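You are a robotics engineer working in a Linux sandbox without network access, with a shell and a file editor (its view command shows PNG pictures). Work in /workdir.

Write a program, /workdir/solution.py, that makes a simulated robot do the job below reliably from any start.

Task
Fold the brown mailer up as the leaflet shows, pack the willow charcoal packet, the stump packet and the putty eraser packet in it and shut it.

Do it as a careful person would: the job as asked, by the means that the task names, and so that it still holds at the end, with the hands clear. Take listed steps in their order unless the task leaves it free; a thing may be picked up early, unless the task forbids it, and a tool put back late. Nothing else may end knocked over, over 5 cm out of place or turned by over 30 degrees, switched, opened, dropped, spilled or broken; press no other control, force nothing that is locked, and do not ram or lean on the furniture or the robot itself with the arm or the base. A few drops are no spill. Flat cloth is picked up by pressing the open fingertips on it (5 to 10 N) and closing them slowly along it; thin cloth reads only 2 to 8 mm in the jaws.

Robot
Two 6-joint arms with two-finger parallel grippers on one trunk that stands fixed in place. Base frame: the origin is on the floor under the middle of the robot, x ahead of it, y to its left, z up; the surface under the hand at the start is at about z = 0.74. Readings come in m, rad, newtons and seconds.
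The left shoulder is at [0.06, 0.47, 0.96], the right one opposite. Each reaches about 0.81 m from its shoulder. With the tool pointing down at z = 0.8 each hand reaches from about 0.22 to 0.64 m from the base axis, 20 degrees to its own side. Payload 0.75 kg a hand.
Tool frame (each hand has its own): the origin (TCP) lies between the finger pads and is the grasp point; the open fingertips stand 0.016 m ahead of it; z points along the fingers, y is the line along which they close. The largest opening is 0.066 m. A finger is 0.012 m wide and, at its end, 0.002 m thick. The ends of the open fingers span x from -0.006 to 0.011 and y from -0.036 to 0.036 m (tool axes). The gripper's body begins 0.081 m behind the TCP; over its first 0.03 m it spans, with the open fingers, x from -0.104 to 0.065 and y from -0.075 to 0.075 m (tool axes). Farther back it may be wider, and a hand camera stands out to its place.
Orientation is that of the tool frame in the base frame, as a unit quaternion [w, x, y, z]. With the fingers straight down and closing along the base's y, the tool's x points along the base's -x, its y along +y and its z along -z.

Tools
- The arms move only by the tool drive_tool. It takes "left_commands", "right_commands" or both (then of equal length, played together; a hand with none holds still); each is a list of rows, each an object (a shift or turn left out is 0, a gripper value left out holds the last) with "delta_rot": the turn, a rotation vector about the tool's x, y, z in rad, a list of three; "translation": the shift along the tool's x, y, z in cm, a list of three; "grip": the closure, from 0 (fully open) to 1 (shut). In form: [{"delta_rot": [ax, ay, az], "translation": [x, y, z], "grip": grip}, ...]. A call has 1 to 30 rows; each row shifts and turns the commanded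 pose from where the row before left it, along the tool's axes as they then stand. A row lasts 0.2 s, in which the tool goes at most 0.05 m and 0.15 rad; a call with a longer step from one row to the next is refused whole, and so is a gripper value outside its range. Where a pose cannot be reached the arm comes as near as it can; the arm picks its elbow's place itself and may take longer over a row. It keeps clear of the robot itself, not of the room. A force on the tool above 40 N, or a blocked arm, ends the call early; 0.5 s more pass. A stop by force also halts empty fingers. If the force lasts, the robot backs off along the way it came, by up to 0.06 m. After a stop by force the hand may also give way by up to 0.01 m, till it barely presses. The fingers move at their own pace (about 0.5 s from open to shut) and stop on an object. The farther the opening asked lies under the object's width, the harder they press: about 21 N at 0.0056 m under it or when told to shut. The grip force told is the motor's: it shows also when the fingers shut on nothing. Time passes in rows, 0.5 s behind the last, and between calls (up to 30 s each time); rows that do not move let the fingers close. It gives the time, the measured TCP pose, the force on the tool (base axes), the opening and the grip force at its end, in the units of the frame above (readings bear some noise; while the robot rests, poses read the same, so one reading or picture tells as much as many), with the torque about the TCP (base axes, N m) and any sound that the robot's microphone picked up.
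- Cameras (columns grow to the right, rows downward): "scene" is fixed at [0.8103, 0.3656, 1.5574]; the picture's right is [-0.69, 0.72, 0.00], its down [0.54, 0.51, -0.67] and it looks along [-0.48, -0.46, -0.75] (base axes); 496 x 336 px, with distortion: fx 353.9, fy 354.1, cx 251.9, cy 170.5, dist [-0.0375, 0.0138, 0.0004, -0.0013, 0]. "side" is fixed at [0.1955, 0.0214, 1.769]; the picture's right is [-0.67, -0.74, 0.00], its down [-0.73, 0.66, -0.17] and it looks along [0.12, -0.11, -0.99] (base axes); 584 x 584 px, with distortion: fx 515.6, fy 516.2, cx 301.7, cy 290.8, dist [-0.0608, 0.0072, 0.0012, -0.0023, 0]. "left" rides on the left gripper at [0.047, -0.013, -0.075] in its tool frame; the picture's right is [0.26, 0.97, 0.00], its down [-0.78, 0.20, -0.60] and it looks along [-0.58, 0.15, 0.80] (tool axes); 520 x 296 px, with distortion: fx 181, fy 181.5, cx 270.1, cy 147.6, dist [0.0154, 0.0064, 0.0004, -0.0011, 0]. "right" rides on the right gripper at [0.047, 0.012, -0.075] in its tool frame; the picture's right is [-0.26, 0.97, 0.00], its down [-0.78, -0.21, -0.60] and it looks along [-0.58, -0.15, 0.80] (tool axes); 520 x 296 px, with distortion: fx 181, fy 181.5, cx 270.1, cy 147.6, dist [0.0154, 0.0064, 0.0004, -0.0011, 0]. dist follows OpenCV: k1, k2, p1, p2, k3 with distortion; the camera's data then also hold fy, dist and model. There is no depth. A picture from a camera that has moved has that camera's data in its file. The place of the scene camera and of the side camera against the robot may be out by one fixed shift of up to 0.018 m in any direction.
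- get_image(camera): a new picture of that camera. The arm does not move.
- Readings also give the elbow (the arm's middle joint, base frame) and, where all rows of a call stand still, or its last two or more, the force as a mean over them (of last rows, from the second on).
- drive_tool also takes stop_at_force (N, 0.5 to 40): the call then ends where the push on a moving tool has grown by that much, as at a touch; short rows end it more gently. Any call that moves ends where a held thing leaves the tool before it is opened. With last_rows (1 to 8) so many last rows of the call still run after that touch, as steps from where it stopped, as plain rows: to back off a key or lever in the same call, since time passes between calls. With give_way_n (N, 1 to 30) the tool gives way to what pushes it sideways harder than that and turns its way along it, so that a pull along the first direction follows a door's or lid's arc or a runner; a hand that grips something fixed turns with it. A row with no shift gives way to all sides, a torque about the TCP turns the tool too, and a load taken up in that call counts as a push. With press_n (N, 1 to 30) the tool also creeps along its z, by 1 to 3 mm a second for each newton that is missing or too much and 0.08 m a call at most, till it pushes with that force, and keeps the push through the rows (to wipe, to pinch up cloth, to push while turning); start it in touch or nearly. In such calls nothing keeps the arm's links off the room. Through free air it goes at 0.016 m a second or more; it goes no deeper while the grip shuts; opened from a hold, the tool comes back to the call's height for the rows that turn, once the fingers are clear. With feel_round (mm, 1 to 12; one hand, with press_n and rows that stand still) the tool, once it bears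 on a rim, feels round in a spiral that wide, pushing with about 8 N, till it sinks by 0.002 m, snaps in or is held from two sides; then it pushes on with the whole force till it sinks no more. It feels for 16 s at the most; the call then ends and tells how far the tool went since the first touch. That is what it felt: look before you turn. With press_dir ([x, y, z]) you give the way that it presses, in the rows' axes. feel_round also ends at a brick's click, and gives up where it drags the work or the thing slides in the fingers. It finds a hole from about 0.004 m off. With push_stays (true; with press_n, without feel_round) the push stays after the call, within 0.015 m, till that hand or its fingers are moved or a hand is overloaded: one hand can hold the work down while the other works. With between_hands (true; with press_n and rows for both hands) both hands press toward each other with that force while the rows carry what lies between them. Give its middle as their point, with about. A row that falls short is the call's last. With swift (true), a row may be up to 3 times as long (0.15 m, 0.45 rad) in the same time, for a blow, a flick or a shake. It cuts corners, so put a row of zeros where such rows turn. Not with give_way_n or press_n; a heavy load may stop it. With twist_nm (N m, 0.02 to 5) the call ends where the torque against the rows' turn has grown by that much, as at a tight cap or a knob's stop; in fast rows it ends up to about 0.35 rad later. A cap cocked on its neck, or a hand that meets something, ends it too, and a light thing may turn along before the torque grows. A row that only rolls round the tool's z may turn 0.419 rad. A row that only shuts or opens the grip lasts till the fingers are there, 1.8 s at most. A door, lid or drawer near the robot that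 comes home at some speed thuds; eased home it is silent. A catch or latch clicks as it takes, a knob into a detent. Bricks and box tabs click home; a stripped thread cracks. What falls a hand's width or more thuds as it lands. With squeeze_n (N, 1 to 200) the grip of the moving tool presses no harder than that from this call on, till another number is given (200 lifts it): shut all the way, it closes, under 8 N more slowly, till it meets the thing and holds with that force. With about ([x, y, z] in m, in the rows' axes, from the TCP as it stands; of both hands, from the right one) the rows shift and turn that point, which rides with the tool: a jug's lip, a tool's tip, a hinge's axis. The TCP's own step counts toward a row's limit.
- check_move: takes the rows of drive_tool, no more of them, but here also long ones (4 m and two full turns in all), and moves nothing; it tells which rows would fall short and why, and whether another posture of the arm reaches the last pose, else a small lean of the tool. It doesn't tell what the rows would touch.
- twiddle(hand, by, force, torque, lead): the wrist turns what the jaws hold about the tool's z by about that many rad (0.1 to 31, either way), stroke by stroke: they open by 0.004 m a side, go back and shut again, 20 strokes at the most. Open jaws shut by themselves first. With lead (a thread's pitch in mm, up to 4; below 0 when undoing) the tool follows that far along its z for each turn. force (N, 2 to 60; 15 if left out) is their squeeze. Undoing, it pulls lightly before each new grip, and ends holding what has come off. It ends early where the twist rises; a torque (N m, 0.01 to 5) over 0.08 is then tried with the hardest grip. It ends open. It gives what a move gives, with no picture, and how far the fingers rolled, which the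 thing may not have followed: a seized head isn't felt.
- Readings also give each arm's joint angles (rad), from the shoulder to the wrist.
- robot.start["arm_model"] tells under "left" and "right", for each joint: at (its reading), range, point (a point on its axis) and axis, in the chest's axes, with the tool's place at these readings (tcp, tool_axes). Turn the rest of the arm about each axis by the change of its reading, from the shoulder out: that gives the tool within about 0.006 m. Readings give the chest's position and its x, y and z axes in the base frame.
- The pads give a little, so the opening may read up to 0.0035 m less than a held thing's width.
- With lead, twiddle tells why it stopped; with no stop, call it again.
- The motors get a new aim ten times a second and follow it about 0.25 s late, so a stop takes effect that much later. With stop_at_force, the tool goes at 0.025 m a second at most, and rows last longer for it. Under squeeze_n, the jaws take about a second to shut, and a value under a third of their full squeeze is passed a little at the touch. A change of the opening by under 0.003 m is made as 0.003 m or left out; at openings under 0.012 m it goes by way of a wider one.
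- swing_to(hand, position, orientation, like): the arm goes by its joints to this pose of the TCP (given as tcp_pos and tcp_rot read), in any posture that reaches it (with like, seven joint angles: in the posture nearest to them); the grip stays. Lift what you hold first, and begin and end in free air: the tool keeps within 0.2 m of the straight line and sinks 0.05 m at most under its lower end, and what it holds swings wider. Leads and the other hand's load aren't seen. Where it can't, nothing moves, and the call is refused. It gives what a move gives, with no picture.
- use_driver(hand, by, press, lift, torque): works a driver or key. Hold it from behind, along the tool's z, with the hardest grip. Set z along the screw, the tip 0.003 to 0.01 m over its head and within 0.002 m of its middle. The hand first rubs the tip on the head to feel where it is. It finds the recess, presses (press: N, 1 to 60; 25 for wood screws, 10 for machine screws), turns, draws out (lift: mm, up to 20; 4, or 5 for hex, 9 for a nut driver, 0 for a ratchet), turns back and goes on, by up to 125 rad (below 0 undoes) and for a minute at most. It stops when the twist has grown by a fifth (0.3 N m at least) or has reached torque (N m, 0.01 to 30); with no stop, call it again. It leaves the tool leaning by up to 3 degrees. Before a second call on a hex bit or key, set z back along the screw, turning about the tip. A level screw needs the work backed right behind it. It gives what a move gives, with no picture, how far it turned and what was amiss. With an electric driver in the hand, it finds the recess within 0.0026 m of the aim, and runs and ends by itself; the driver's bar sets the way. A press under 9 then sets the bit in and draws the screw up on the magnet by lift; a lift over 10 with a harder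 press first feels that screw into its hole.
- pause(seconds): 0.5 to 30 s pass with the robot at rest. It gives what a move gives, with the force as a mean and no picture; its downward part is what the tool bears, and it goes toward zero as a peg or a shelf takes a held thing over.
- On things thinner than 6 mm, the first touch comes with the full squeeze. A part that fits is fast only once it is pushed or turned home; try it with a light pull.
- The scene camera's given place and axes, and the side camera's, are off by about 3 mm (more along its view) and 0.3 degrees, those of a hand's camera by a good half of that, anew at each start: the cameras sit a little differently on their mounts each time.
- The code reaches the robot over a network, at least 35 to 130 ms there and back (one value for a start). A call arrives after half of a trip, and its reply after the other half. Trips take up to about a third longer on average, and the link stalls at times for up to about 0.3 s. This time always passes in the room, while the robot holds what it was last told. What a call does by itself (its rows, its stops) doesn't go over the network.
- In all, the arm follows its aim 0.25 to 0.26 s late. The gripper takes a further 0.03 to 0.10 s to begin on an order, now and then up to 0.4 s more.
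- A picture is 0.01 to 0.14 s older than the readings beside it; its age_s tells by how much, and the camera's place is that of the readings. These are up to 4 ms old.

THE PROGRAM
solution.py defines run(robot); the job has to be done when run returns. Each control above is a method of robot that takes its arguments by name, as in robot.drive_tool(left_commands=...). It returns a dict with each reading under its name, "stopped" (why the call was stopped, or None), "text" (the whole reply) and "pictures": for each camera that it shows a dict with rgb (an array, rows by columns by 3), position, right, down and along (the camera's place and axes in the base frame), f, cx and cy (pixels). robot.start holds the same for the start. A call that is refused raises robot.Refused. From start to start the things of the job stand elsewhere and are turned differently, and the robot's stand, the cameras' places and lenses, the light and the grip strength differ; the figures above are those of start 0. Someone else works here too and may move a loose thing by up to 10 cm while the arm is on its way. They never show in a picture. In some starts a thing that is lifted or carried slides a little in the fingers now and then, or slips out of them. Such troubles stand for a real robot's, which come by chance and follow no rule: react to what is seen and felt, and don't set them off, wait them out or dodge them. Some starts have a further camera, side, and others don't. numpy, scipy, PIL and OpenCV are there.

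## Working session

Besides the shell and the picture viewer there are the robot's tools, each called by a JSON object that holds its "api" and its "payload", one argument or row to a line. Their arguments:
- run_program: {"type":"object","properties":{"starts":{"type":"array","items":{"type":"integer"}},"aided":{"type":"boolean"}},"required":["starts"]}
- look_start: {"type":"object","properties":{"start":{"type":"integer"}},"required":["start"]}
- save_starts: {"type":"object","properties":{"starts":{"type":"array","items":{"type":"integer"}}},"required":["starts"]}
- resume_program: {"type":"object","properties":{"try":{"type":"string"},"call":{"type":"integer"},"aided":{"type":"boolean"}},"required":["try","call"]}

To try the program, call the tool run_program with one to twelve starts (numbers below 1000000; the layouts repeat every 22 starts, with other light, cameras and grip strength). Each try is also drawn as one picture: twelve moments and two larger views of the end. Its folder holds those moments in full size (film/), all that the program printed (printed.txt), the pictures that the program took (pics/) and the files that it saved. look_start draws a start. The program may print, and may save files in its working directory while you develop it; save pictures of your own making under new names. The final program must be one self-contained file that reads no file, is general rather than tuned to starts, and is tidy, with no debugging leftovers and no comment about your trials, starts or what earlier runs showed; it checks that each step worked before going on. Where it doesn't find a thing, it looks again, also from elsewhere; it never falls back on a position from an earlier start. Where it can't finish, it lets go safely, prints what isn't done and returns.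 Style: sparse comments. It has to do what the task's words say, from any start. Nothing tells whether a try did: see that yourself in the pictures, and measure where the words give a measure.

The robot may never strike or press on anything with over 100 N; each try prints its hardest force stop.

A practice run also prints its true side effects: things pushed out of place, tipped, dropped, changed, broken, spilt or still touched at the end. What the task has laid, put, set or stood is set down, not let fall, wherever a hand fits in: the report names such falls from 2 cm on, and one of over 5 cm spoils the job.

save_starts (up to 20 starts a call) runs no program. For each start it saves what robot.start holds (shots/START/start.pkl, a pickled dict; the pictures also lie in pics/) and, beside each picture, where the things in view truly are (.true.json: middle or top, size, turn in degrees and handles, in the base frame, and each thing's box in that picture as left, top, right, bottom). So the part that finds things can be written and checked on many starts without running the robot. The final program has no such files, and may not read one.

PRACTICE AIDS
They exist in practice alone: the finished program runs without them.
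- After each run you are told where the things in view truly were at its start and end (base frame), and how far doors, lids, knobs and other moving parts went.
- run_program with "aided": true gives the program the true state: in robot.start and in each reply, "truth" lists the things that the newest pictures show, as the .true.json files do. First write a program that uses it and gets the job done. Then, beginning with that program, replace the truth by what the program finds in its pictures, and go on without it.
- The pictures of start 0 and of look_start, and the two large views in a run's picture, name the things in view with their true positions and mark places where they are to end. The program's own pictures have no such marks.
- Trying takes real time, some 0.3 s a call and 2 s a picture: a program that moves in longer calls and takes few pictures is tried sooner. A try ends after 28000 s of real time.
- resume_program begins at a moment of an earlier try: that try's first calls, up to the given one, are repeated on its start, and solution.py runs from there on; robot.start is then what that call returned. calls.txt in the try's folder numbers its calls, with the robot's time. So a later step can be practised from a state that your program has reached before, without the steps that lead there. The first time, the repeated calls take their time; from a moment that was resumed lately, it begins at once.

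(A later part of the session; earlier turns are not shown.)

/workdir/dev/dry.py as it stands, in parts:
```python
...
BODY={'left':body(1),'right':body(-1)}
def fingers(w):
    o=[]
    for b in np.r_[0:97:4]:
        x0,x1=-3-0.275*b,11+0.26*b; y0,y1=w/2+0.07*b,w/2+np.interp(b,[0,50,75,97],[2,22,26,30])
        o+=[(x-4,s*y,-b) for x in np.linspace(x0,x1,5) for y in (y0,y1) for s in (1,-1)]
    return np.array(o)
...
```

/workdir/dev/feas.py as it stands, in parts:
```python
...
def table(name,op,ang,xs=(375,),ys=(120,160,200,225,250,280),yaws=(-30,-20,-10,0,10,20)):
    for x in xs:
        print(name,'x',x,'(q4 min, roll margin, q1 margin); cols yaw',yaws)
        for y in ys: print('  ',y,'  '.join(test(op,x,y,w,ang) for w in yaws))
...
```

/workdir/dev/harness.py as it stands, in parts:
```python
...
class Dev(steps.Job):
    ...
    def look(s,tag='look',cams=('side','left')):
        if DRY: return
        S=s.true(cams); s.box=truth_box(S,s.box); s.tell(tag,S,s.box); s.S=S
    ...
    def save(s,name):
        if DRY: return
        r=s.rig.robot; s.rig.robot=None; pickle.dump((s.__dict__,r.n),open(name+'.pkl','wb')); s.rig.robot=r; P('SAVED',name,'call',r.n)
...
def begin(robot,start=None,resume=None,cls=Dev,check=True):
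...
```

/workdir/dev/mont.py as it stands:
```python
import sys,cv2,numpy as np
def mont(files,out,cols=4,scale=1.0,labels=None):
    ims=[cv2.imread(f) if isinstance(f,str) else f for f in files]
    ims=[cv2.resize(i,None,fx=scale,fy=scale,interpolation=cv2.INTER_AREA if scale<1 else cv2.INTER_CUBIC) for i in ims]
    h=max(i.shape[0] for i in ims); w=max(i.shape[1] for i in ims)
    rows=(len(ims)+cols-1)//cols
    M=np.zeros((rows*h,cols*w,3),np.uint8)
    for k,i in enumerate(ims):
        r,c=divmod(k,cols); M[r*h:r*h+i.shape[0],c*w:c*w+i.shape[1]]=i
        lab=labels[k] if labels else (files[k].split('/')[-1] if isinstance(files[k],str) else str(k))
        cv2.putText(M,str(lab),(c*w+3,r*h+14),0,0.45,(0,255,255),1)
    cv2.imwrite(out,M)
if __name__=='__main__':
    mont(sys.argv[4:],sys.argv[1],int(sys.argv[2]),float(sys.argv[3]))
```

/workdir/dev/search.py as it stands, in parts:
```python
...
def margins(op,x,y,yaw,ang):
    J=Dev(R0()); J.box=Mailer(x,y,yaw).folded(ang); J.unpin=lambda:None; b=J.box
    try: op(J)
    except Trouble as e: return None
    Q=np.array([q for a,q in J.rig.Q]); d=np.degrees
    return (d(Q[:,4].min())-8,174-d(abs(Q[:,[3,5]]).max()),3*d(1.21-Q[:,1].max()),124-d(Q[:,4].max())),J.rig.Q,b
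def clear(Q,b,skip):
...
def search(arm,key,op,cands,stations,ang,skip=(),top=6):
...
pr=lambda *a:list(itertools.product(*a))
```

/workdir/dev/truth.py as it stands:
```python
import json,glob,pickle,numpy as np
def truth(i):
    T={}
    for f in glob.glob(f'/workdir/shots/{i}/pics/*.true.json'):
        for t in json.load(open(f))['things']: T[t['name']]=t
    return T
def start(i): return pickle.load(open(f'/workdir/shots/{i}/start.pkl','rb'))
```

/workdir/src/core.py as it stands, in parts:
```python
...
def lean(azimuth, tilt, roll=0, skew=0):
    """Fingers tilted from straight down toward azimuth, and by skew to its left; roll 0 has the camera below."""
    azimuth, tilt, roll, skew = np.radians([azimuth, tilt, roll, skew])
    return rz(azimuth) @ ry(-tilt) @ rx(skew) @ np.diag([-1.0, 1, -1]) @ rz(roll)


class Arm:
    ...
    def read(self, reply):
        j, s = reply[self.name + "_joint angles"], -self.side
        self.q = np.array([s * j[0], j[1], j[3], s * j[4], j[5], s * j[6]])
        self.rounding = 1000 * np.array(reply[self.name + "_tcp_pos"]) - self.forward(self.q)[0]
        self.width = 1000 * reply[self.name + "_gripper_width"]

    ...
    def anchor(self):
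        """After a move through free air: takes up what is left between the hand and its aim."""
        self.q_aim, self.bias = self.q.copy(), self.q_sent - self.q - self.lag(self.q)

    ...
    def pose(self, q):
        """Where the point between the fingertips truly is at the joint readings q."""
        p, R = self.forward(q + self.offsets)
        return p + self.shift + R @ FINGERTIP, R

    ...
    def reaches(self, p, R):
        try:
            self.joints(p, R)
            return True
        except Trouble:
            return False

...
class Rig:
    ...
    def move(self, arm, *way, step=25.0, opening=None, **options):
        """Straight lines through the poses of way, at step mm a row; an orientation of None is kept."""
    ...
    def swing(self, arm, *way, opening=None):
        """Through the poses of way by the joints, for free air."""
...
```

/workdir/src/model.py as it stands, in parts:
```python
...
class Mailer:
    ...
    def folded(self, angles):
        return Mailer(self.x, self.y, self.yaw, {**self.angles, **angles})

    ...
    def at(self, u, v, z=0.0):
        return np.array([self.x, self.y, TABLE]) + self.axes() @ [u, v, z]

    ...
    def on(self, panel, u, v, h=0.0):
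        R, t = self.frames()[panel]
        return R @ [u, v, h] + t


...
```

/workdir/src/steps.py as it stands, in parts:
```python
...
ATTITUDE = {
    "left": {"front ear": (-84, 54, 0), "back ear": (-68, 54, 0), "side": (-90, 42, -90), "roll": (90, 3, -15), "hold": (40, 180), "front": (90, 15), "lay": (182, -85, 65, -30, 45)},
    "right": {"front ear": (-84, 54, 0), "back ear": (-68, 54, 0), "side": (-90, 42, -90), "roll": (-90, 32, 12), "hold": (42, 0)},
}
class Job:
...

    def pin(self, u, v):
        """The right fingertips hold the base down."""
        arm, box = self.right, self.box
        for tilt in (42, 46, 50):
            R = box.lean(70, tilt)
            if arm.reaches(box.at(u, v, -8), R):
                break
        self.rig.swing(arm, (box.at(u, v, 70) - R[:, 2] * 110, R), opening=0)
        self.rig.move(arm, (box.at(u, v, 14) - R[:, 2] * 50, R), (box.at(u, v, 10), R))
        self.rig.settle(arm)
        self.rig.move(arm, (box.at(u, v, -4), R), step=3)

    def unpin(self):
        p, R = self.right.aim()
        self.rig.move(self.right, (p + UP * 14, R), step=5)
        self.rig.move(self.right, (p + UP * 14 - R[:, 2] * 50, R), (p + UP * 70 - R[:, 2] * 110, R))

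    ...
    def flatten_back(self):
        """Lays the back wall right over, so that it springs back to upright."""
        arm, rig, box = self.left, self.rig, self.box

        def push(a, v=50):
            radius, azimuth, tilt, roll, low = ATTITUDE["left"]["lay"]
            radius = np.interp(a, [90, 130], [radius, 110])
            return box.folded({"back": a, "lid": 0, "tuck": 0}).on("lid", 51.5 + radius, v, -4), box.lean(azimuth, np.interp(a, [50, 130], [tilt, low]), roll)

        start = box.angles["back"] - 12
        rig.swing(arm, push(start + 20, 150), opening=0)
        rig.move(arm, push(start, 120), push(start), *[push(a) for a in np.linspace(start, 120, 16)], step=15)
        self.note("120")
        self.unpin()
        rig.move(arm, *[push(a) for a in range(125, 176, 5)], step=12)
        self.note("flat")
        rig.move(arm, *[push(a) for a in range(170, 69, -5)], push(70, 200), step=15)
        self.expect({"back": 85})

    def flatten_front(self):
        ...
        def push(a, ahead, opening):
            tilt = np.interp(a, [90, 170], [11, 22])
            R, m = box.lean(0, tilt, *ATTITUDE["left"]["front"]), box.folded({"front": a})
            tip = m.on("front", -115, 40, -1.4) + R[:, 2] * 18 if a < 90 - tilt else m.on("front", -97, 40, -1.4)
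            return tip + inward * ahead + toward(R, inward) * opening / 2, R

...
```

{"api": "resume_program", "payload": {
  "try": "023_start6",
  "call": 38,
  "aided": true
}}

```text
start 6: the program ran to its end; ended at 110 s after 64 calls; force stops 0; side effects: none; picture: runs/032_start6/film.png
truly, at the start (base frame, m): brown mailer middle [0.311, 0.045, 0.741], turned -90.0 degrees; willow charcoal packet middle [0.506, -0.397, 0.766], turned -151.0 degrees; brown mailer inside top [0.315, 0.045, 0.743], turned -90.0 degrees; stump packet middle [0.464, -0.323, 0.766], turned -151.0 degrees; putty eraser packet middle [0.422, -0.249, 0.766], turned -151.0 degrees; brown mailer front wall middle [0.229, 0.045, 0.741], turned to 0.0 degrees (shut 90.0, open 0.0); brown mailer right front ear middle [0.23, -0.063, 0.741], turned to -0.0 degrees (shut 90.0, open 0.0); brown mailer right outer wall middle [0.311, -0.075, 0.741], turned to -0.0 degrees (shut 90.0, open 0.0); brown mailer right wall top middle [0.311, -0.11, 0.741], turned to -0.0 degrees (shut 90.0, open 0.0); brown mailer back wall middle [0.395, 0.044, 0.741], turned to -0.0 degrees (shut 90.0, open 0.0); brown mailer right back ear middle [0.393, -0.063, 0.741], turned to 0.0 degrees (shut 90.0, open 0.0); brown mailer right inner wall middle [0.311, -0.144, 0.741], turned to -0.0 degrees (shut 90.0, open 0.0); brown mailer left front ear middle [0.23, 0.152, 0.741], turned to -0.0 degrees (shut 90.0, open 0.0); brown mailer left outer wall middle [0.311, 0.165, 0.741], turned to -0.0 degrees (shut 90.0, open 0.0); brown mailer left back ear middle [0.393, 0.152, 0.741], turned to 0.0 degrees (shut 90.0, open 0.0); brown mailer lid middle [0.476, 0.044, 0.741], turned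 to -0.0 degrees (shut 90.0, open 0.0)
truly, at the end (base frame, m): brown mailer middle [0.374, 0.196, 0.742], turned -97.0 degrees; willow charcoal packet middle [0.506, -0.397, 0.766], turned -151.0 degrees; brown mailer inside top [0.378, 0.196, 0.743], turned -97.0 degrees; stump packet middle [0.464, -0.323, 0.766], turned -151.0 degrees; putty eraser packet middle [0.422, -0.249, 0.766], turned -151.0 degrees; brown mailer left lid wing middle [0.532, 0.279, 0.802], turned to 0.8 degrees (shut 90.0, open 0.0); brown mailer left back ear middle [0.459, 0.293, 0.765], turned to 21.5 degrees (shut 90.0, open 0.0); brown mailer left wall top middle [0.392, 0.35, 0.742], turned to 0.3 degrees (shut 90.0, open 0.0); brown mailer left inner wall middle [0.396, 0.384, 0.742], turned to 0.3 degrees (shut 90.0, open 0.0); brown mailer left outer wall middle [0.388, 0.315, 0.742], turned to -0.0 degrees (shut 90.0, open 0.0); brown mailer lid middle [0.52, 0.179, 0.802], turned to 0.0 degrees (shut 90.0, open 0.0); brown mailer left front ear middle [0.309, 0.311, 0.758], turned to 20.7 degrees (shut 90.0, open 0.0); brown mailer back wall middle [0.452, 0.187, 0.758], turned to 32.3 degrees (shut 90.0, open 0.0); brown mailer tuck flap middle [0.585, 0.171, 0.844], turned to -0.0 degrees (shut 90.0, open 0.0); brown mailer front wall middle [0.294, 0.206, 0.751], turned to 17.0 degrees (shut 90.0, open 0.0); brown mailer right lid wing middle [0.508, 0.08, 0.802], turned to 0.7 degrees (shut 90.0, open 0.0)
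truly, parts that move: brown mailer front wall turns from 90 (shut) to 0 (open) degrees: 0 at the start, 0 to 40.8 on the way, 17 at the end; brown mailer right front ear turns from 90 (shut) to 0 (open) degrees: -0 at the start, -0 to 1.4 on the way, 1.4 at the end; brown mailer right outer wall turns from 90 (shut) to 0 (open) degrees: -0 at the start, -0 to -0 on the way, 0 at the end; brown mailer right wall top turns from 90 (shut) to 0 (open) degrees: -0 at the start, -0 to -0 on the way, -0 at the end; brown mailer back wall turns from 90 (shut) to 0 (open) degrees: -0 at the start, -0 to 77 on the way, 32.3 at the end; brown mailer right back ear turns from 90 (shut) to 0 (open) degrees: 0 at the start, 0 to 0.8 on the way, 0.8 at the end; brown mailer right inner wall turns from 90 (shut) to 0 (open) degrees: -0 at the start, -0 to -0 on the way, -0 at the end; brown mailer left front ear turns from 90 (shut) to 0 (open) degrees: -0 at the start, -0 to 48 on the way, 20.7 at the end
```

```bash
cd /workdir; d=$(ls -d runs/* | tail -1); echo $d; cat $d/log.txt
```

```text
runs/032_start6
    down #42 (374.8 227.2 -9.3)  tips [-77.3 137.9  -0.9] [-77.2  72.2   3.2] w 65.9 err [-1.3  0.4 -0.7] F [-4.6, 2.2, 5.8] 0.0
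    50 #44 (375.4 223.4 -8.6)  tips [-76.6 134.6  -0.9] [-77.   84.8   2.2] w 49.9 err [-0.9  0.5 -1.2] F [-4.8, 2.3, 7.5] 0.1
    squeezed #47 (375.5 224.0 -8.7)  tips [-76.5 134.1  -0.8] [-75.9  89.3   1.9] w 44.9 err [-0.1  3.2  4.5] F [-10.5, 7.5, 34.3] 5.5
    45 #49 (375.3 223.7 -9.0) Lfrontear=48 tips [-75.6 118.   35. ] [-75.4  86.4   3.7] w 44.5 err [ 1.  -2.1  4.5] F [-5.0, 4.4, 18.0] 4.9
look #53 t52 (374.9 222.5 -8.7) Lfrontear=19 z 0.742 tilt 0
    down #57 (374.9 222.6 -8.6) Lfrontear=19 tips [ 76.6 137.8   0.5] [76.4 72.4  4.5] w 65.5 err [0.5 0.7 0.6] F [3.2, -0.6, 4.3] 0.3
    50 #59 (373.9 218.7 -8.8) Lfrontear=19 tips [ 76.5 134.8  -0.3] [76.5 85.4  2.5] w 49.5 err [ 0.3  1.5 -0.7] F [1.2, 0.4, 4.8] 0.0
    squeezed #62 (373.9 219.0 -9.1) Lfrontear=19 tips [ 76.4 134.3  -1. ] [77.2 91.5  1.7] w 42.9 err [1.2 4.1 4.3] F [-3.3, 3.0, 15.1] 5.4
    45 #64 (373.8 220.0 -10.0) Lfrontear=19 Lbackear=48 tips [ 77.3 118.8  35.2] [78.1 88.6  5.3] w 42.5 err [ 2.2 -1.7  4.7] F [-10.9, 8.0, 12.1] 5.0
look #68 t72 (373.5 219.3 -10.0) Lfrontear=19 Lbackear=19 z 0.742 tilt 0
SAVED b call 68
  ear held #77 t81 (374.2 208.6 -8.4) Lfrontear=36 Lbackear=19 Lwing=1 Rfrontear=1 z 0.742 tilt 0
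      left at [-79.7 112.8  18.2] err [-2.4 -1.8 -1.2] w 3.1; right at [   6.9 -815.9  218.7] err [ 1.4  0.7 -1.3] w 65.9;
  wall up #80 t84 (371.2 207.9 -10.5) front=41 Lfrontear=42 Lbackear=19 Lwing=1 Rfrontear=1 z 0.741 tilt 0
      left at [-59.9 110.1  34.2] err [-1.1 -3.   2.1] w 2.0; right at [  38.9 -813.9  218.7] err [ 1.3  0.7 -1.3] w 65.9;
look #85 t89 (374.7 207.6 -9.7) front=17 Lfrontear=21 Lbackear=19 Lwing=1 Rfrontear=1 z 0.742 tilt 0
  ear held #94 t98 (374.0 196.9 -10.0) front=17 Lfrontear=21 Lbackear=44 Lwing=1 Rfrontear=1 Rbackear=1 z 0.742 tilt 0
      left at [ 78.4 109.1  21.7] err [ 0.  -3.9  2.4] w 2.0; right at [  26.8 -803.9  218.8] err [ 1.3  0.7 -1.2] w 65.9;
  wall up #97 t104 (377.4 197.8 -7.0) front=17 back=77 Lfrontear=21 Lbackear=42 Lwing=1 Rfrontear=1 Rbackear=1 z 0.741 tilt 0
      left at [ 36.4 110.3  32.5] err [-4.2  0.8  0.1] w 2.0; right at [ -17.4 -805.6  218.8] err [ 1.3  0.5 -1.2] w 65.9;
look #102 t110 (374.4 196.2 -6.7) front=17 back=32 Lfrontear=21 Lbackear=22 Lwing=1 Rfrontear=1 z 0.742 tilt 0
SAVED c call 102
```

```bash
cd /workdir
sed -i 's/        rig.move(arm, \*\[push(a) for a in range(170, 69, -5)\], push(70, 200), step=15)/        rig.move(arm, *[push(a) for a in range(170, 69, -5)], push(70, 170), step=15)/' src/steps.py
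cat > solution.py <<'E'
import sys; sys.path.insert(0,'/workdir/dev')
from harness import *
def run(robot):
    J=begin(robot,resume='032_start6/c'); L,R=J.left,J.right
    J.pin(0,-62); J.look()
    J.flatten_back(); J.look(); J.save('d')
    J.pin(6,-72); J.look()
    J.flatten_front(); J.look(); J.save('e')
E
python3 dev/dry.py 6
```

```text
5 pin  | q4 11  | touches base
6 flatten_back  | leaflet -4 [224. 120.  61.]; cam>left wing 6 [224.  50.  61.] | touches tuck
6 flatten_back/unpin  | q4 11  | touches base
7 pin  | q4 10 ; rail>right wing 5 [  6. -72.   7.] | touches base,right outer
8 flatten_front  | hand 1 [-28.  42.  52.]; platform 17 [-86.  45.   8.] | touches front,base
8 flatten_front/unpin  | hand 1 [  0. -88.  29.]; q4 9 ; rail>right wing 5 [  6. -72.   5.] | touches base,right outer
time 68
```

```bash
cd /workdir; python3 - <<'E'
s=open('src/steps.py').read()
a=s.index('    def pin('); b=s.index('    def unpin')
s=s[:a]+'''    def pin(self, u, v):
        """The right fingertips hold the base down."""
        arm, box = self.right, self.box
        azimuth, least, roll = ATTITUDE["right"]["pin"]
        for tilt in range(least, 57, 3):
            R = box.lean(azimuth, tilt, roll)
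            if arm.reaches(box.at(u, v, -8), R):
                break
        self.rig.swing(arm, (box.at(u, v, 70) - R[:, 2] * 110, R), opening=0)
        arm.pressing = True
        self.rig.move(arm, (box.at(u, v, 30) - R[:, 2] * 50, R), (box.at(u, v, 20), R), (box.at(u, v, 11), R), step=15)
        arm.anchor()
        self.rig.move(arm, (box.at(u, v, -3), R), step=3)
        arm.pressing = False

'''+s[b:]
s=s.replace('"hold": (42, 0)}','"hold": (42, 0), "pin": (70, 42, 0)}')
s=s.replace('''            R, m = box.lean(0, tilt, *ATTITUDE["left"]["front"]), box.folded({"front": a})
            tip = m.on("front", -115, 40, -1.4) + R[:, 2] * 18 if a < 90 - tilt else m.on("front", -97, 40, -1.4)
''','''            roll, skew, v = ATTITUDE["left"]["front"]
            R, m = box.lean(0, tilt, roll, skew), box.folded({"front": a})
            tip = m.on("front", -115, v, -1.4) + R[:, 2] * 18 if a < 90 - tilt else m.on("front", -97, v, -1.4)
''').replace('"front": (90, 15)','"front": (90, 15, 40)')
open('src/steps.py','w').write(s)
s=open('dev/search.py').read()
s+='''
def cloud(a,q,w=10):
    p,R=a.pose(q); return np.vstack([BODY[a.name][0][::2]@R.T+p,fingers(w)[::3]@R.T+p])
def apart(QA,QB):
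    "least distance between two hands' pose lists"
    T=KD(np.vstack([cloud(a,q) for a,q in QA])); return min(T.query(cloud(a,q,40),distance_upper_bound=60)[0].min() for a,q in QB)
'''
open('dev/search.py','w').write(s)
E
cat > /tmp/s.py <<'E'
import sys; sys.path[:0]=['/workdir/dev']
from search import *
ST=[(375,200,-7),(375,235,-5),(355,255,-8),(385,195,0)]
A={'back':85,'front':17,'left front ear':20,'left back ear':10}
pins=[]
for c in pr((55,62,70,78),(36,),(0,-45,45,-90,90,-135,135)):
    steps.ATTITUDE['right']['pin']=c; M=[margins(lambda J:J.pin(0,-70),*s,A) for s in ST]
    if None in M: continue
    k=np.min([m[0] for m in M],0); cl=clear(M[0][1],M[0][2],('base',)); print('pin',c,k.round(),'%.0f'%cl[0],cl[1])
    if cl[0]>8: pins.append((c,M[0][1][-1:]))
for c in pr((90,-90),(-25,-15,0,15),(25,45)):
    steps.ATTITUDE['left']['front']=c; M=[margins(lambda J:J.flatten_front(),*s,A) for s in ST]
    if None in M: continue
    k=np.min([m[0] for m in M],0); cl=clear(M[0][1],M[0][2],('front',)); print('front',c,k.round(),'%.0f'%cl[0],cl[1],[(p[0],p[2],round(min(60,apart(Q,M[0][1][:45:3])))) for p,Q in pins])
E
python3 /tmp/s.py
```

```text
pin (55, 36, 0) [ 17. 106.   4.  87.] 14 rail>right wing
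pin (55, 36, -45) [ 17. 122.   4.  87.] 20 rail>right wing
pin (55, 36, 45) [18. 71.  3. 87.] 1 lump>right wing
pin (55, 36, -90) [ 17. 100.   4.  87.] 25 rail>right front ear
pin (55, 36, 90) [17. 26.  2. 84.] 24 lump>right wing
pin (55, 36, -135) [17. 55.  2. 88.] 20 platform
pin (55, 36, 135) [17.  1.  3. 84.] 22 lump>right inner
pin (62, 36, 0) [ 18. 139.   2.  85.] 6 rail>right wing
pin (62, 36, -45) [ 17. 128.   2.  86.] 12 rail>right wing
pin (62, 36, 45) [17. 94.  3. 86.] 1 lump>right wing
pin (62, 36, -90) [17. 83.  3. 86.] 31 rail>right front ear
pin (62, 36, 90) [17. 48.  5. 86.] 14 lump>right wing
pin (62, 36, -135) [16. 38.  5. 87.] 21 cam>right wing
pin (62, 36, 135) [16.  2.  6. 87.] 14 rail>right wing
pin (70, 36, 0) [ 15. 153.   3.  86.] 1 rail>right wing
pin (70, 36, -45) [ 14. 108.   4.  87.] 6 rail>right wing
pin (70, 36, 45) [ 14. 115.   4.  87.] 1 lump>right wing
pin (70, 36, -90) [16. 63.  2. 87.] 26 cam>right wing
pin (70, 36, 90) [16. 73.  3. 87.] 5 lump>right wing
pin (70, 36, -135) [15. 17.  4. 88.] 13 cam>right wing
pin (70, 36, 135) [15. 28.  4. 88.] 3 rail>right wing
pin (78, 36, 0) [ 14. 136.   6.  85.] 1 rail>right wing
pin (78, 36, -45) [14. 91.  3. 85.] 2 rail>right wing
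pin (78, 36, 45) [ 14. 139.   7.  85.] 1 lump>right wing
pin (78, 36, -90) [17. 46.  3. 86.] 14 cam>right wing
pin (78, 36, 90) [17. 93.  3. 85.] 2 lump>right wing
pin (78, 36, -135) [16.  0.  5. 86.] 4 cam>right wing
pin (78, 36, 135) [17. 48.  4. 86.] 1 rail>right wing
front (90, 0, 25) [  5.  84. 125.  77.] 24 platform [(55, 0, 1), (55, -45, 1), (55, -90, 1), (55, 90, 1), (55, -135, 1), (55, 135, 1), (62, -45, 0), (62, -90, 1), (62, 90, 1), (62, -135, 1), (62, 135, 2), (70, -90, 1), (70, -135, 1), (78, -90, 1)]
front (90, 0, 45) [  3.  77. 130.  78.] 26 platform [(55, 0, 2), (55, -45, 1), (55, -90, 1), (55, 90, 1), (55, -135, 2), (55, 135, 1), (62, -45, 0), (62, -90, 0), (62, 90, 2), (62, -135, 1), (62, 135, 0), (70, -90, 3), (70, -135, 2), (78, -90, 2)]
front (90, 15, 25) [ 24. 115. 107.  61.] 20 platform [(55, 0, 0), (55, -45, 0), (55, -90, 1), (55, 90, 1), (55, -135, 0), (55, 135, 0), (62, -45, 0), (62, -90, 1), (62, 90, 0), (62, -135, 1), (62, 135, 1), (70, -90, 1), (70, -135, 1), (78, -90, 1)]
front (90, 15, 45) [ 22. 110. 112.  63.] 23 platform [(55, 0, 1), (55, -45, 0), (55, -90, 1), (55, 90, 0), (55, -135, 1), (55, 135, 1), (62, -45, 1), (62, -90, 1), (62, 90, 1), (62, -135, 1), (62, 135, 1), (70, -90, 1), (70, -135, 1), (78, -90, 1)]
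front (-90, -25, 25) [  4.  45. 130.  69.] 15 rail>left wing [(55, 0, 36), (55, -45, 18), (55, -90, 44), (55, 90, 60), (55, -135, 54), (55, 135, 60), (62, -45, 23), (62, -90, 55), (62, 90, 60), (62, -135, 60), (62, 135, 60), (70, -90, 59), (70, -135, 60), (78, -90, 60)]
front (-90, -25, 45) [  6.  47. 132.  67.] 15 rail>left wing [(55, 0, 54), (55, -45, 38), (55, -90, 60), (55, 90, 60), (55, -135, 60), (55, 135, 60), (62, -45, 42), (62, -90, 60), (62, 90, 60), (62, -135, 60), (62, 135, 60), (70, -90, 60), (70, -135, 60), (78, -90, 60)]
```

```bash
cd /workdir; cat > /tmp/s.py <<'E'
import sys; sys.path[:0]=['/workdir/dev']
from search import *
ST=[(375,200,-7),(375,235,-5),(355,255,-8),(385,195,0)]
A={'back':85,'front':17,'left front ear':20,'left back ear':10}
steps.ATTITUDE['right']['pin']=(62,36,-90); Q=margins(lambda J:J.pin(0,-70),*ST[0],A)[1][-1:]
for c in pr((90,-90),(-50,-45,-40,-35,-30),(25,45)):
    steps.ATTITUDE['left']['front']=c; M=[margins(lambda J:J.flatten_front(),*s,A) for s in ST]
    if None in M: continue
    k=np.min([m[0] for m in M],0); cl=clear(M[0][1],M[0][2],('front',)); print('front',c,k.round(),'%.0f'%cl[0],cl[1],round(min(60,apart(Q,M[0][1][:45:3]))))
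E
python3 /tmp/s.py
```

```text
front (-90, -50, 25) [33. 54. 97. 50.] -24 table 60
front (-90, -50, 45) [35. 58. 97. 48.] -24 table 60
front (-90, -45, 25) [ 27.  53. 105.  54.] -12 table 60
front (-90, -45, 45) [ 29.  56. 106.  52.] -12 table 60
front (-90, -40, 25) [ 21.  52. 113.  58.] 0 table 60
front (-90, -40, 45) [ 23.  55. 114.  56.] 0 table 60
front (-90, -35, 25) [ 15.  50. 120.  61.] 8 rail>left wing 60
front (-90, -35, 45) [ 17.  53. 121.  59.] 7 rail>left front ear 60
front (-90, -30, 25) [ 10.  48. 126.  65.] 12 rail>left wing 60
front (-90, -30, 45) [ 12.  50. 127.  63.] 12 rail>left wing 60
```

```bash
cd /workdir; sed -i 's/"front": (90, 15, 40)/"front": (-90, -28, 40)/; s/"pin": (70, 42, 0)/"pin": (62, 39, -90)/' src/steps.py; sed -i 's/J.pin(6,-72)/J.pin(0,-70)/' solution.py; python3 dev/dry.py 6
```

```text
5 pin  | q4 19  | touches base
6 flatten_back  | leaflet -4 [224. 120.  61.]; cam>left wing 6 [224.  50.  61.] | touches tuck
6 flatten_back/unpin  | q4 18  | touches base
7 pin  | q4 17  | touches base,right outer
8 flatten_front  | rail>left wing 19 [ 3. 40.  7.]; rail>left front ear 19 [ 3. 40.  7.] | touches front,base
8 flatten_front/unpin  | q4 17  | touches base
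time 72
```

{"api": "resume_program", "payload": {
  "try": "032_start6",
  "call": 102,
  "aided": true
}}

```text
start 6: the program crashed; ended at 151 s after 32 calls; force stops 0; side effects: none; picture: runs/033_start6/film.png
truly, at the start (base frame, m): brown mailer middle [0.311, 0.045, 0.741], turned -90.0 degrees; willow charcoal packet middle [0.506, -0.397, 0.766], turned -151.0 degrees; brown mailer inside top [0.315, 0.045, 0.743], turned -90.0 degrees; stump packet middle [0.464, -0.323, 0.766], turned -151.0 degrees; putty eraser packet middle [0.422, -0.249, 0.766], turned -151.0 degrees; brown mailer front wall middle [0.229, 0.045, 0.741], turned to 0.0 degrees (shut 90.0, open 0.0); brown mailer right front ear middle [0.23, -0.063, 0.741], turned to -0.0 degrees (shut 90.0, open 0.0); brown mailer right outer wall middle [0.311, -0.075, 0.741], turned to -0.0 degrees (shut 90.0, open 0.0); brown mailer right wall top middle [0.311, -0.11, 0.741], turned to -0.0 degrees (shut 90.0, open 0.0); brown mailer back wall middle [0.395, 0.044, 0.741], turned to -0.0 degrees (shut 90.0, open 0.0); brown mailer right back ear middle [0.393, -0.063, 0.741], turned to 0.0 degrees (shut 90.0, open 0.0); brown mailer right inner wall middle [0.311, -0.144, 0.741], turned to -0.0 degrees (shut 90.0, open 0.0); brown mailer left front ear middle [0.23, 0.152, 0.741], turned to -0.0 degrees (shut 90.0, open 0.0); brown mailer left outer wall middle [0.311, 0.165, 0.741], turned to -0.0 degrees (shut 90.0, open 0.0); brown mailer left back ear middle [0.393, 0.152, 0.741], turned to 0.0 degrees (shut 90.0, open 0.0); brown mailer lid middle [0.476, 0.044, 0.741], turned to -0.0 degrees (shut 90.0, open 0.0)
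truly, at the end (base frame, m): brown mailer middle [0.266, 0.096, 0.742], turned -39.0 degrees; willow charcoal packet middle [0.506, -0.397, 0.766], turned -151.0 degrees; brown mailer inside top [0.269, 0.099, 0.743], turned -39.0 degrees; stump packet middle [0.464, -0.323, 0.766], turned -151.0 degrees; putty eraser packet middle [0.422, -0.249, 0.766], turned -151.0 degrees; brown mailer right lid wing middle [0.424, 0.13, 0.826], turned to 0.0 degrees (shut 90.0, open 0.0); brown mailer lid middle [0.347, 0.194, 0.826], turned to 0.4 degrees (shut 90.0, open 0.0); brown mailer right back ear middle [0.395, 0.083, 0.764], turned to 0.8 degrees (shut 90.0, open 0.0); brown mailer back wall middle [0.312, 0.152, 0.765], turned to 48.4 degrees (shut 90.0, open 0.0); brown mailer right outer wall middle [0.359, 0.02, 0.742], turned to 0.1 degrees (shut 90.0, open 0.0); brown mailer tuck flap middle [0.379, 0.233, 0.885], turned to 0.5 degrees (shut 90.0, open 0.0); brown mailer right front ear middle [0.298, -0.034, 0.751], turned to 1.1 degrees (shut 90.0, open 0.0); brown mailer right wall top middle [0.386, -0.002, 0.742], turned to 0.1 degrees (shut 90.0, open 0.0); brown mailer front wall middle [0.215, 0.033, 0.75], turned to 16.7 degrees (shut 90.0, open 0.0); brown mailer right inner wall middle [0.412, -0.024, 0.742], turned to 0.1 degrees (shut 90.0, open 0.0); brown mailer left lid wing middle [0.269, 0.257, 0.826], turned to 1.4 degrees (shut 90.0, open 0.0)
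truly, parts that move: brown mailer front wall turns from 90 (shut) to 0 (open) degrees: 0 at the start, 0 to 40.8 on the way, 16.7 at the end; brown mailer right front ear turns from 90 (shut) to 0 (open) degrees: -0 at the start, -0 to 1.4 on the way, 1.1 at the end; brown mailer right outer wall turns from 90 (shut) to 0 (open) degrees: -0 at the start, -0 to 2 on the way, 0.1 at the end; brown mailer right wall top turns from 90 (shut) to 0 (open) degrees: -0 at the start, -0 to 0.1 on the way, 0.1 at the end; brown mailer back wall turns from 90 (shut) to 0 (open) degrees: -0 at the start, -0 to 103.4 on the way, 48.4 at the end; brown mailer right back ear turns from 90 (shut) to 0 (open) degrees: 0 at the start, 0 to 0.8 on the way, 0.8 at the end; brown mailer right inner wall turns from 90 (shut) to 0 (open) degrees: -0 at the start, -0 to 0.1 on the way, 0.1 at the end; brown mailer left front ear turns from 90 (shut) to 0 (open) degrees: -0 at the start, -0 to 48 on the way, 20.7 at the end
Traceback (most recent call last):
  File "solution.py", line 7, in run
    J.pin(0,-70); J.look()
    ~~~~~^^^^^^^
  File "/workdir/src/steps.py", line 89, in pin
    self.rig.swing(arm, (box.at(u, v, 70) - R[:, 2] * 110, R), opening=0)
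    ~~~~~~~~~~~~~~^^^^^^^^^^^^^^^^^^^^^^^^^^^^^^^^^^^^^^^^^^^^^^^^^^^^^^^
  File "/workdir/src/core.py", line 187, in swing
    q = arm.joints(p, R)
  File "/workdir/src/core.py", line 123, in joints
    raise Trouble(f"the {self.name} arm cannot reach {np.round(p)} with its joints at {np.round(q, 2)}")
core.Trouble: the right arm cannot reach [347. -12. 895.] with its joints at [0.8 0.5 1.5 0.9 1.  3.1]
```

```bash
cd /workdir; d=$(ls -d runs/* | tail -1); echo $d; cat $d/log.txt
```

```text
runs/033_start6
look #112 t122 (377.1 200.1 -7.0) front=17 back=31 Lfrontear=21 Lbackear=21 Lwing=1 Rfrontear=1 Rbackear=1 z 0.741 tilt 0
  120 #120 t134 (359.9 203.5 6.2) front=17 back=103 lid=12 Lfrontear=21 Lbackear=21 Lwing=2 Rfrontear=1 Rbackear=1 Router=1 z 0.743 tilt 1
      left at [ 20.9  47.5 114.4] err [1.7 1.9 0.2] w 0.0; right at [ -0.2 -60.9   5.8] err [0.  8.4 8.8] w 0.0;
  flat #128 t141 (264.9 96.5 51.6) front=17 back=43 Lfrontear=21 Lbackear=21 Lwing=1 Rfrontear=1 Rbackear=1 z 0.742 tilt 1
      left at [164.   56.7  13.2] err [ 0.5  4.8 -1.7] w 0.0; right at [ 24.8 -62.4 151.2] err [ 0.4 -1.5 -1.2] w 0.0;
look #134 t150 (266.1 96.2 50.5) front=17 back=48 Lfrontear=21 Lbackear=21 Lwing=1 Rfrontear=1 Rbackear=1 z 0.742 tilt 0
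SAVED d call 134
```

```bash
cd /workdir; d=runs/033_start6; ls $d/pics | grep png | tr '\n' ' '; f=($(ls $d/pics/*.png)); python3 dev/mont.py v/a.png 2 1.0 ${f[@]: -8:4}
```

```text
121_left.png 131_side.png 132_left.png 141_side.png 142_left.png 150_side.png 151_left.png 157_side.png 158_left.png 
```

View /workdir/v/a.png

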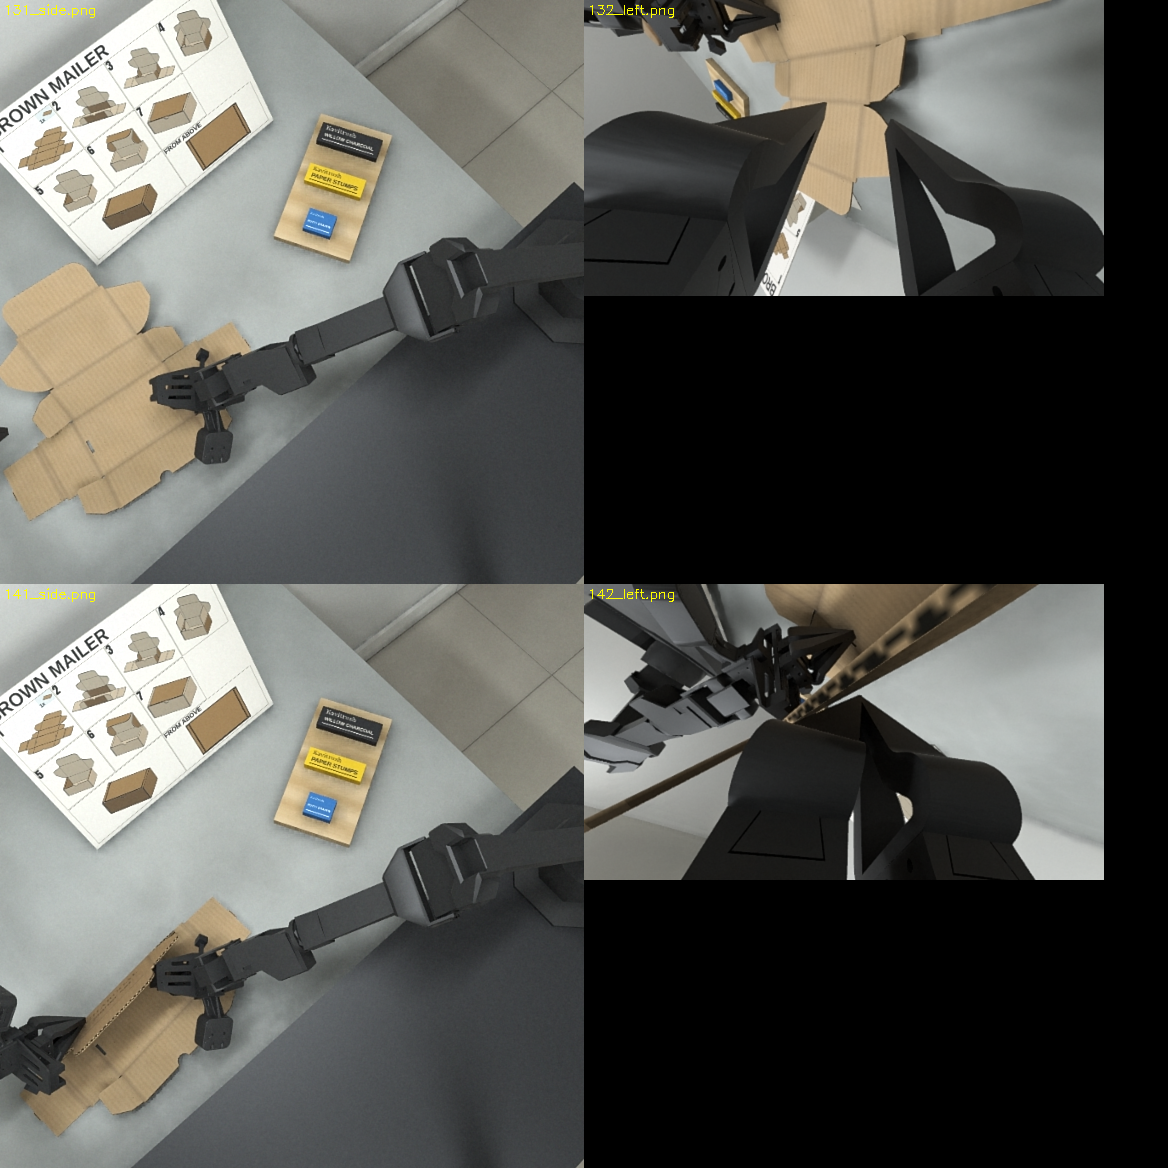

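```bash
cd /workdir; ls; wc -l src/*.py dev/*.py
```

```text
dev
pics
runs
shots
solution.py
src
start0
v
  207 src/core.py
   72 src/model.py
  269 src/steps.py
   36 dev/blank.py
   14 dev/cal1.py
   24 dev/cal2.py
   26 dev/cal3.py
   27 dev/cam.py
   90 dev/dry.py
   32 dev/feas.py
   82 dev/harness.py
   29 dev/kin.py
  127 dev/lib.py
   14 dev/mont.py
   39 dev/pinch.py
   40 dev/search.py
   18 dev/servo1.py
   20 dev/servo2.py
    7 dev/truth.py
 1173 total
```

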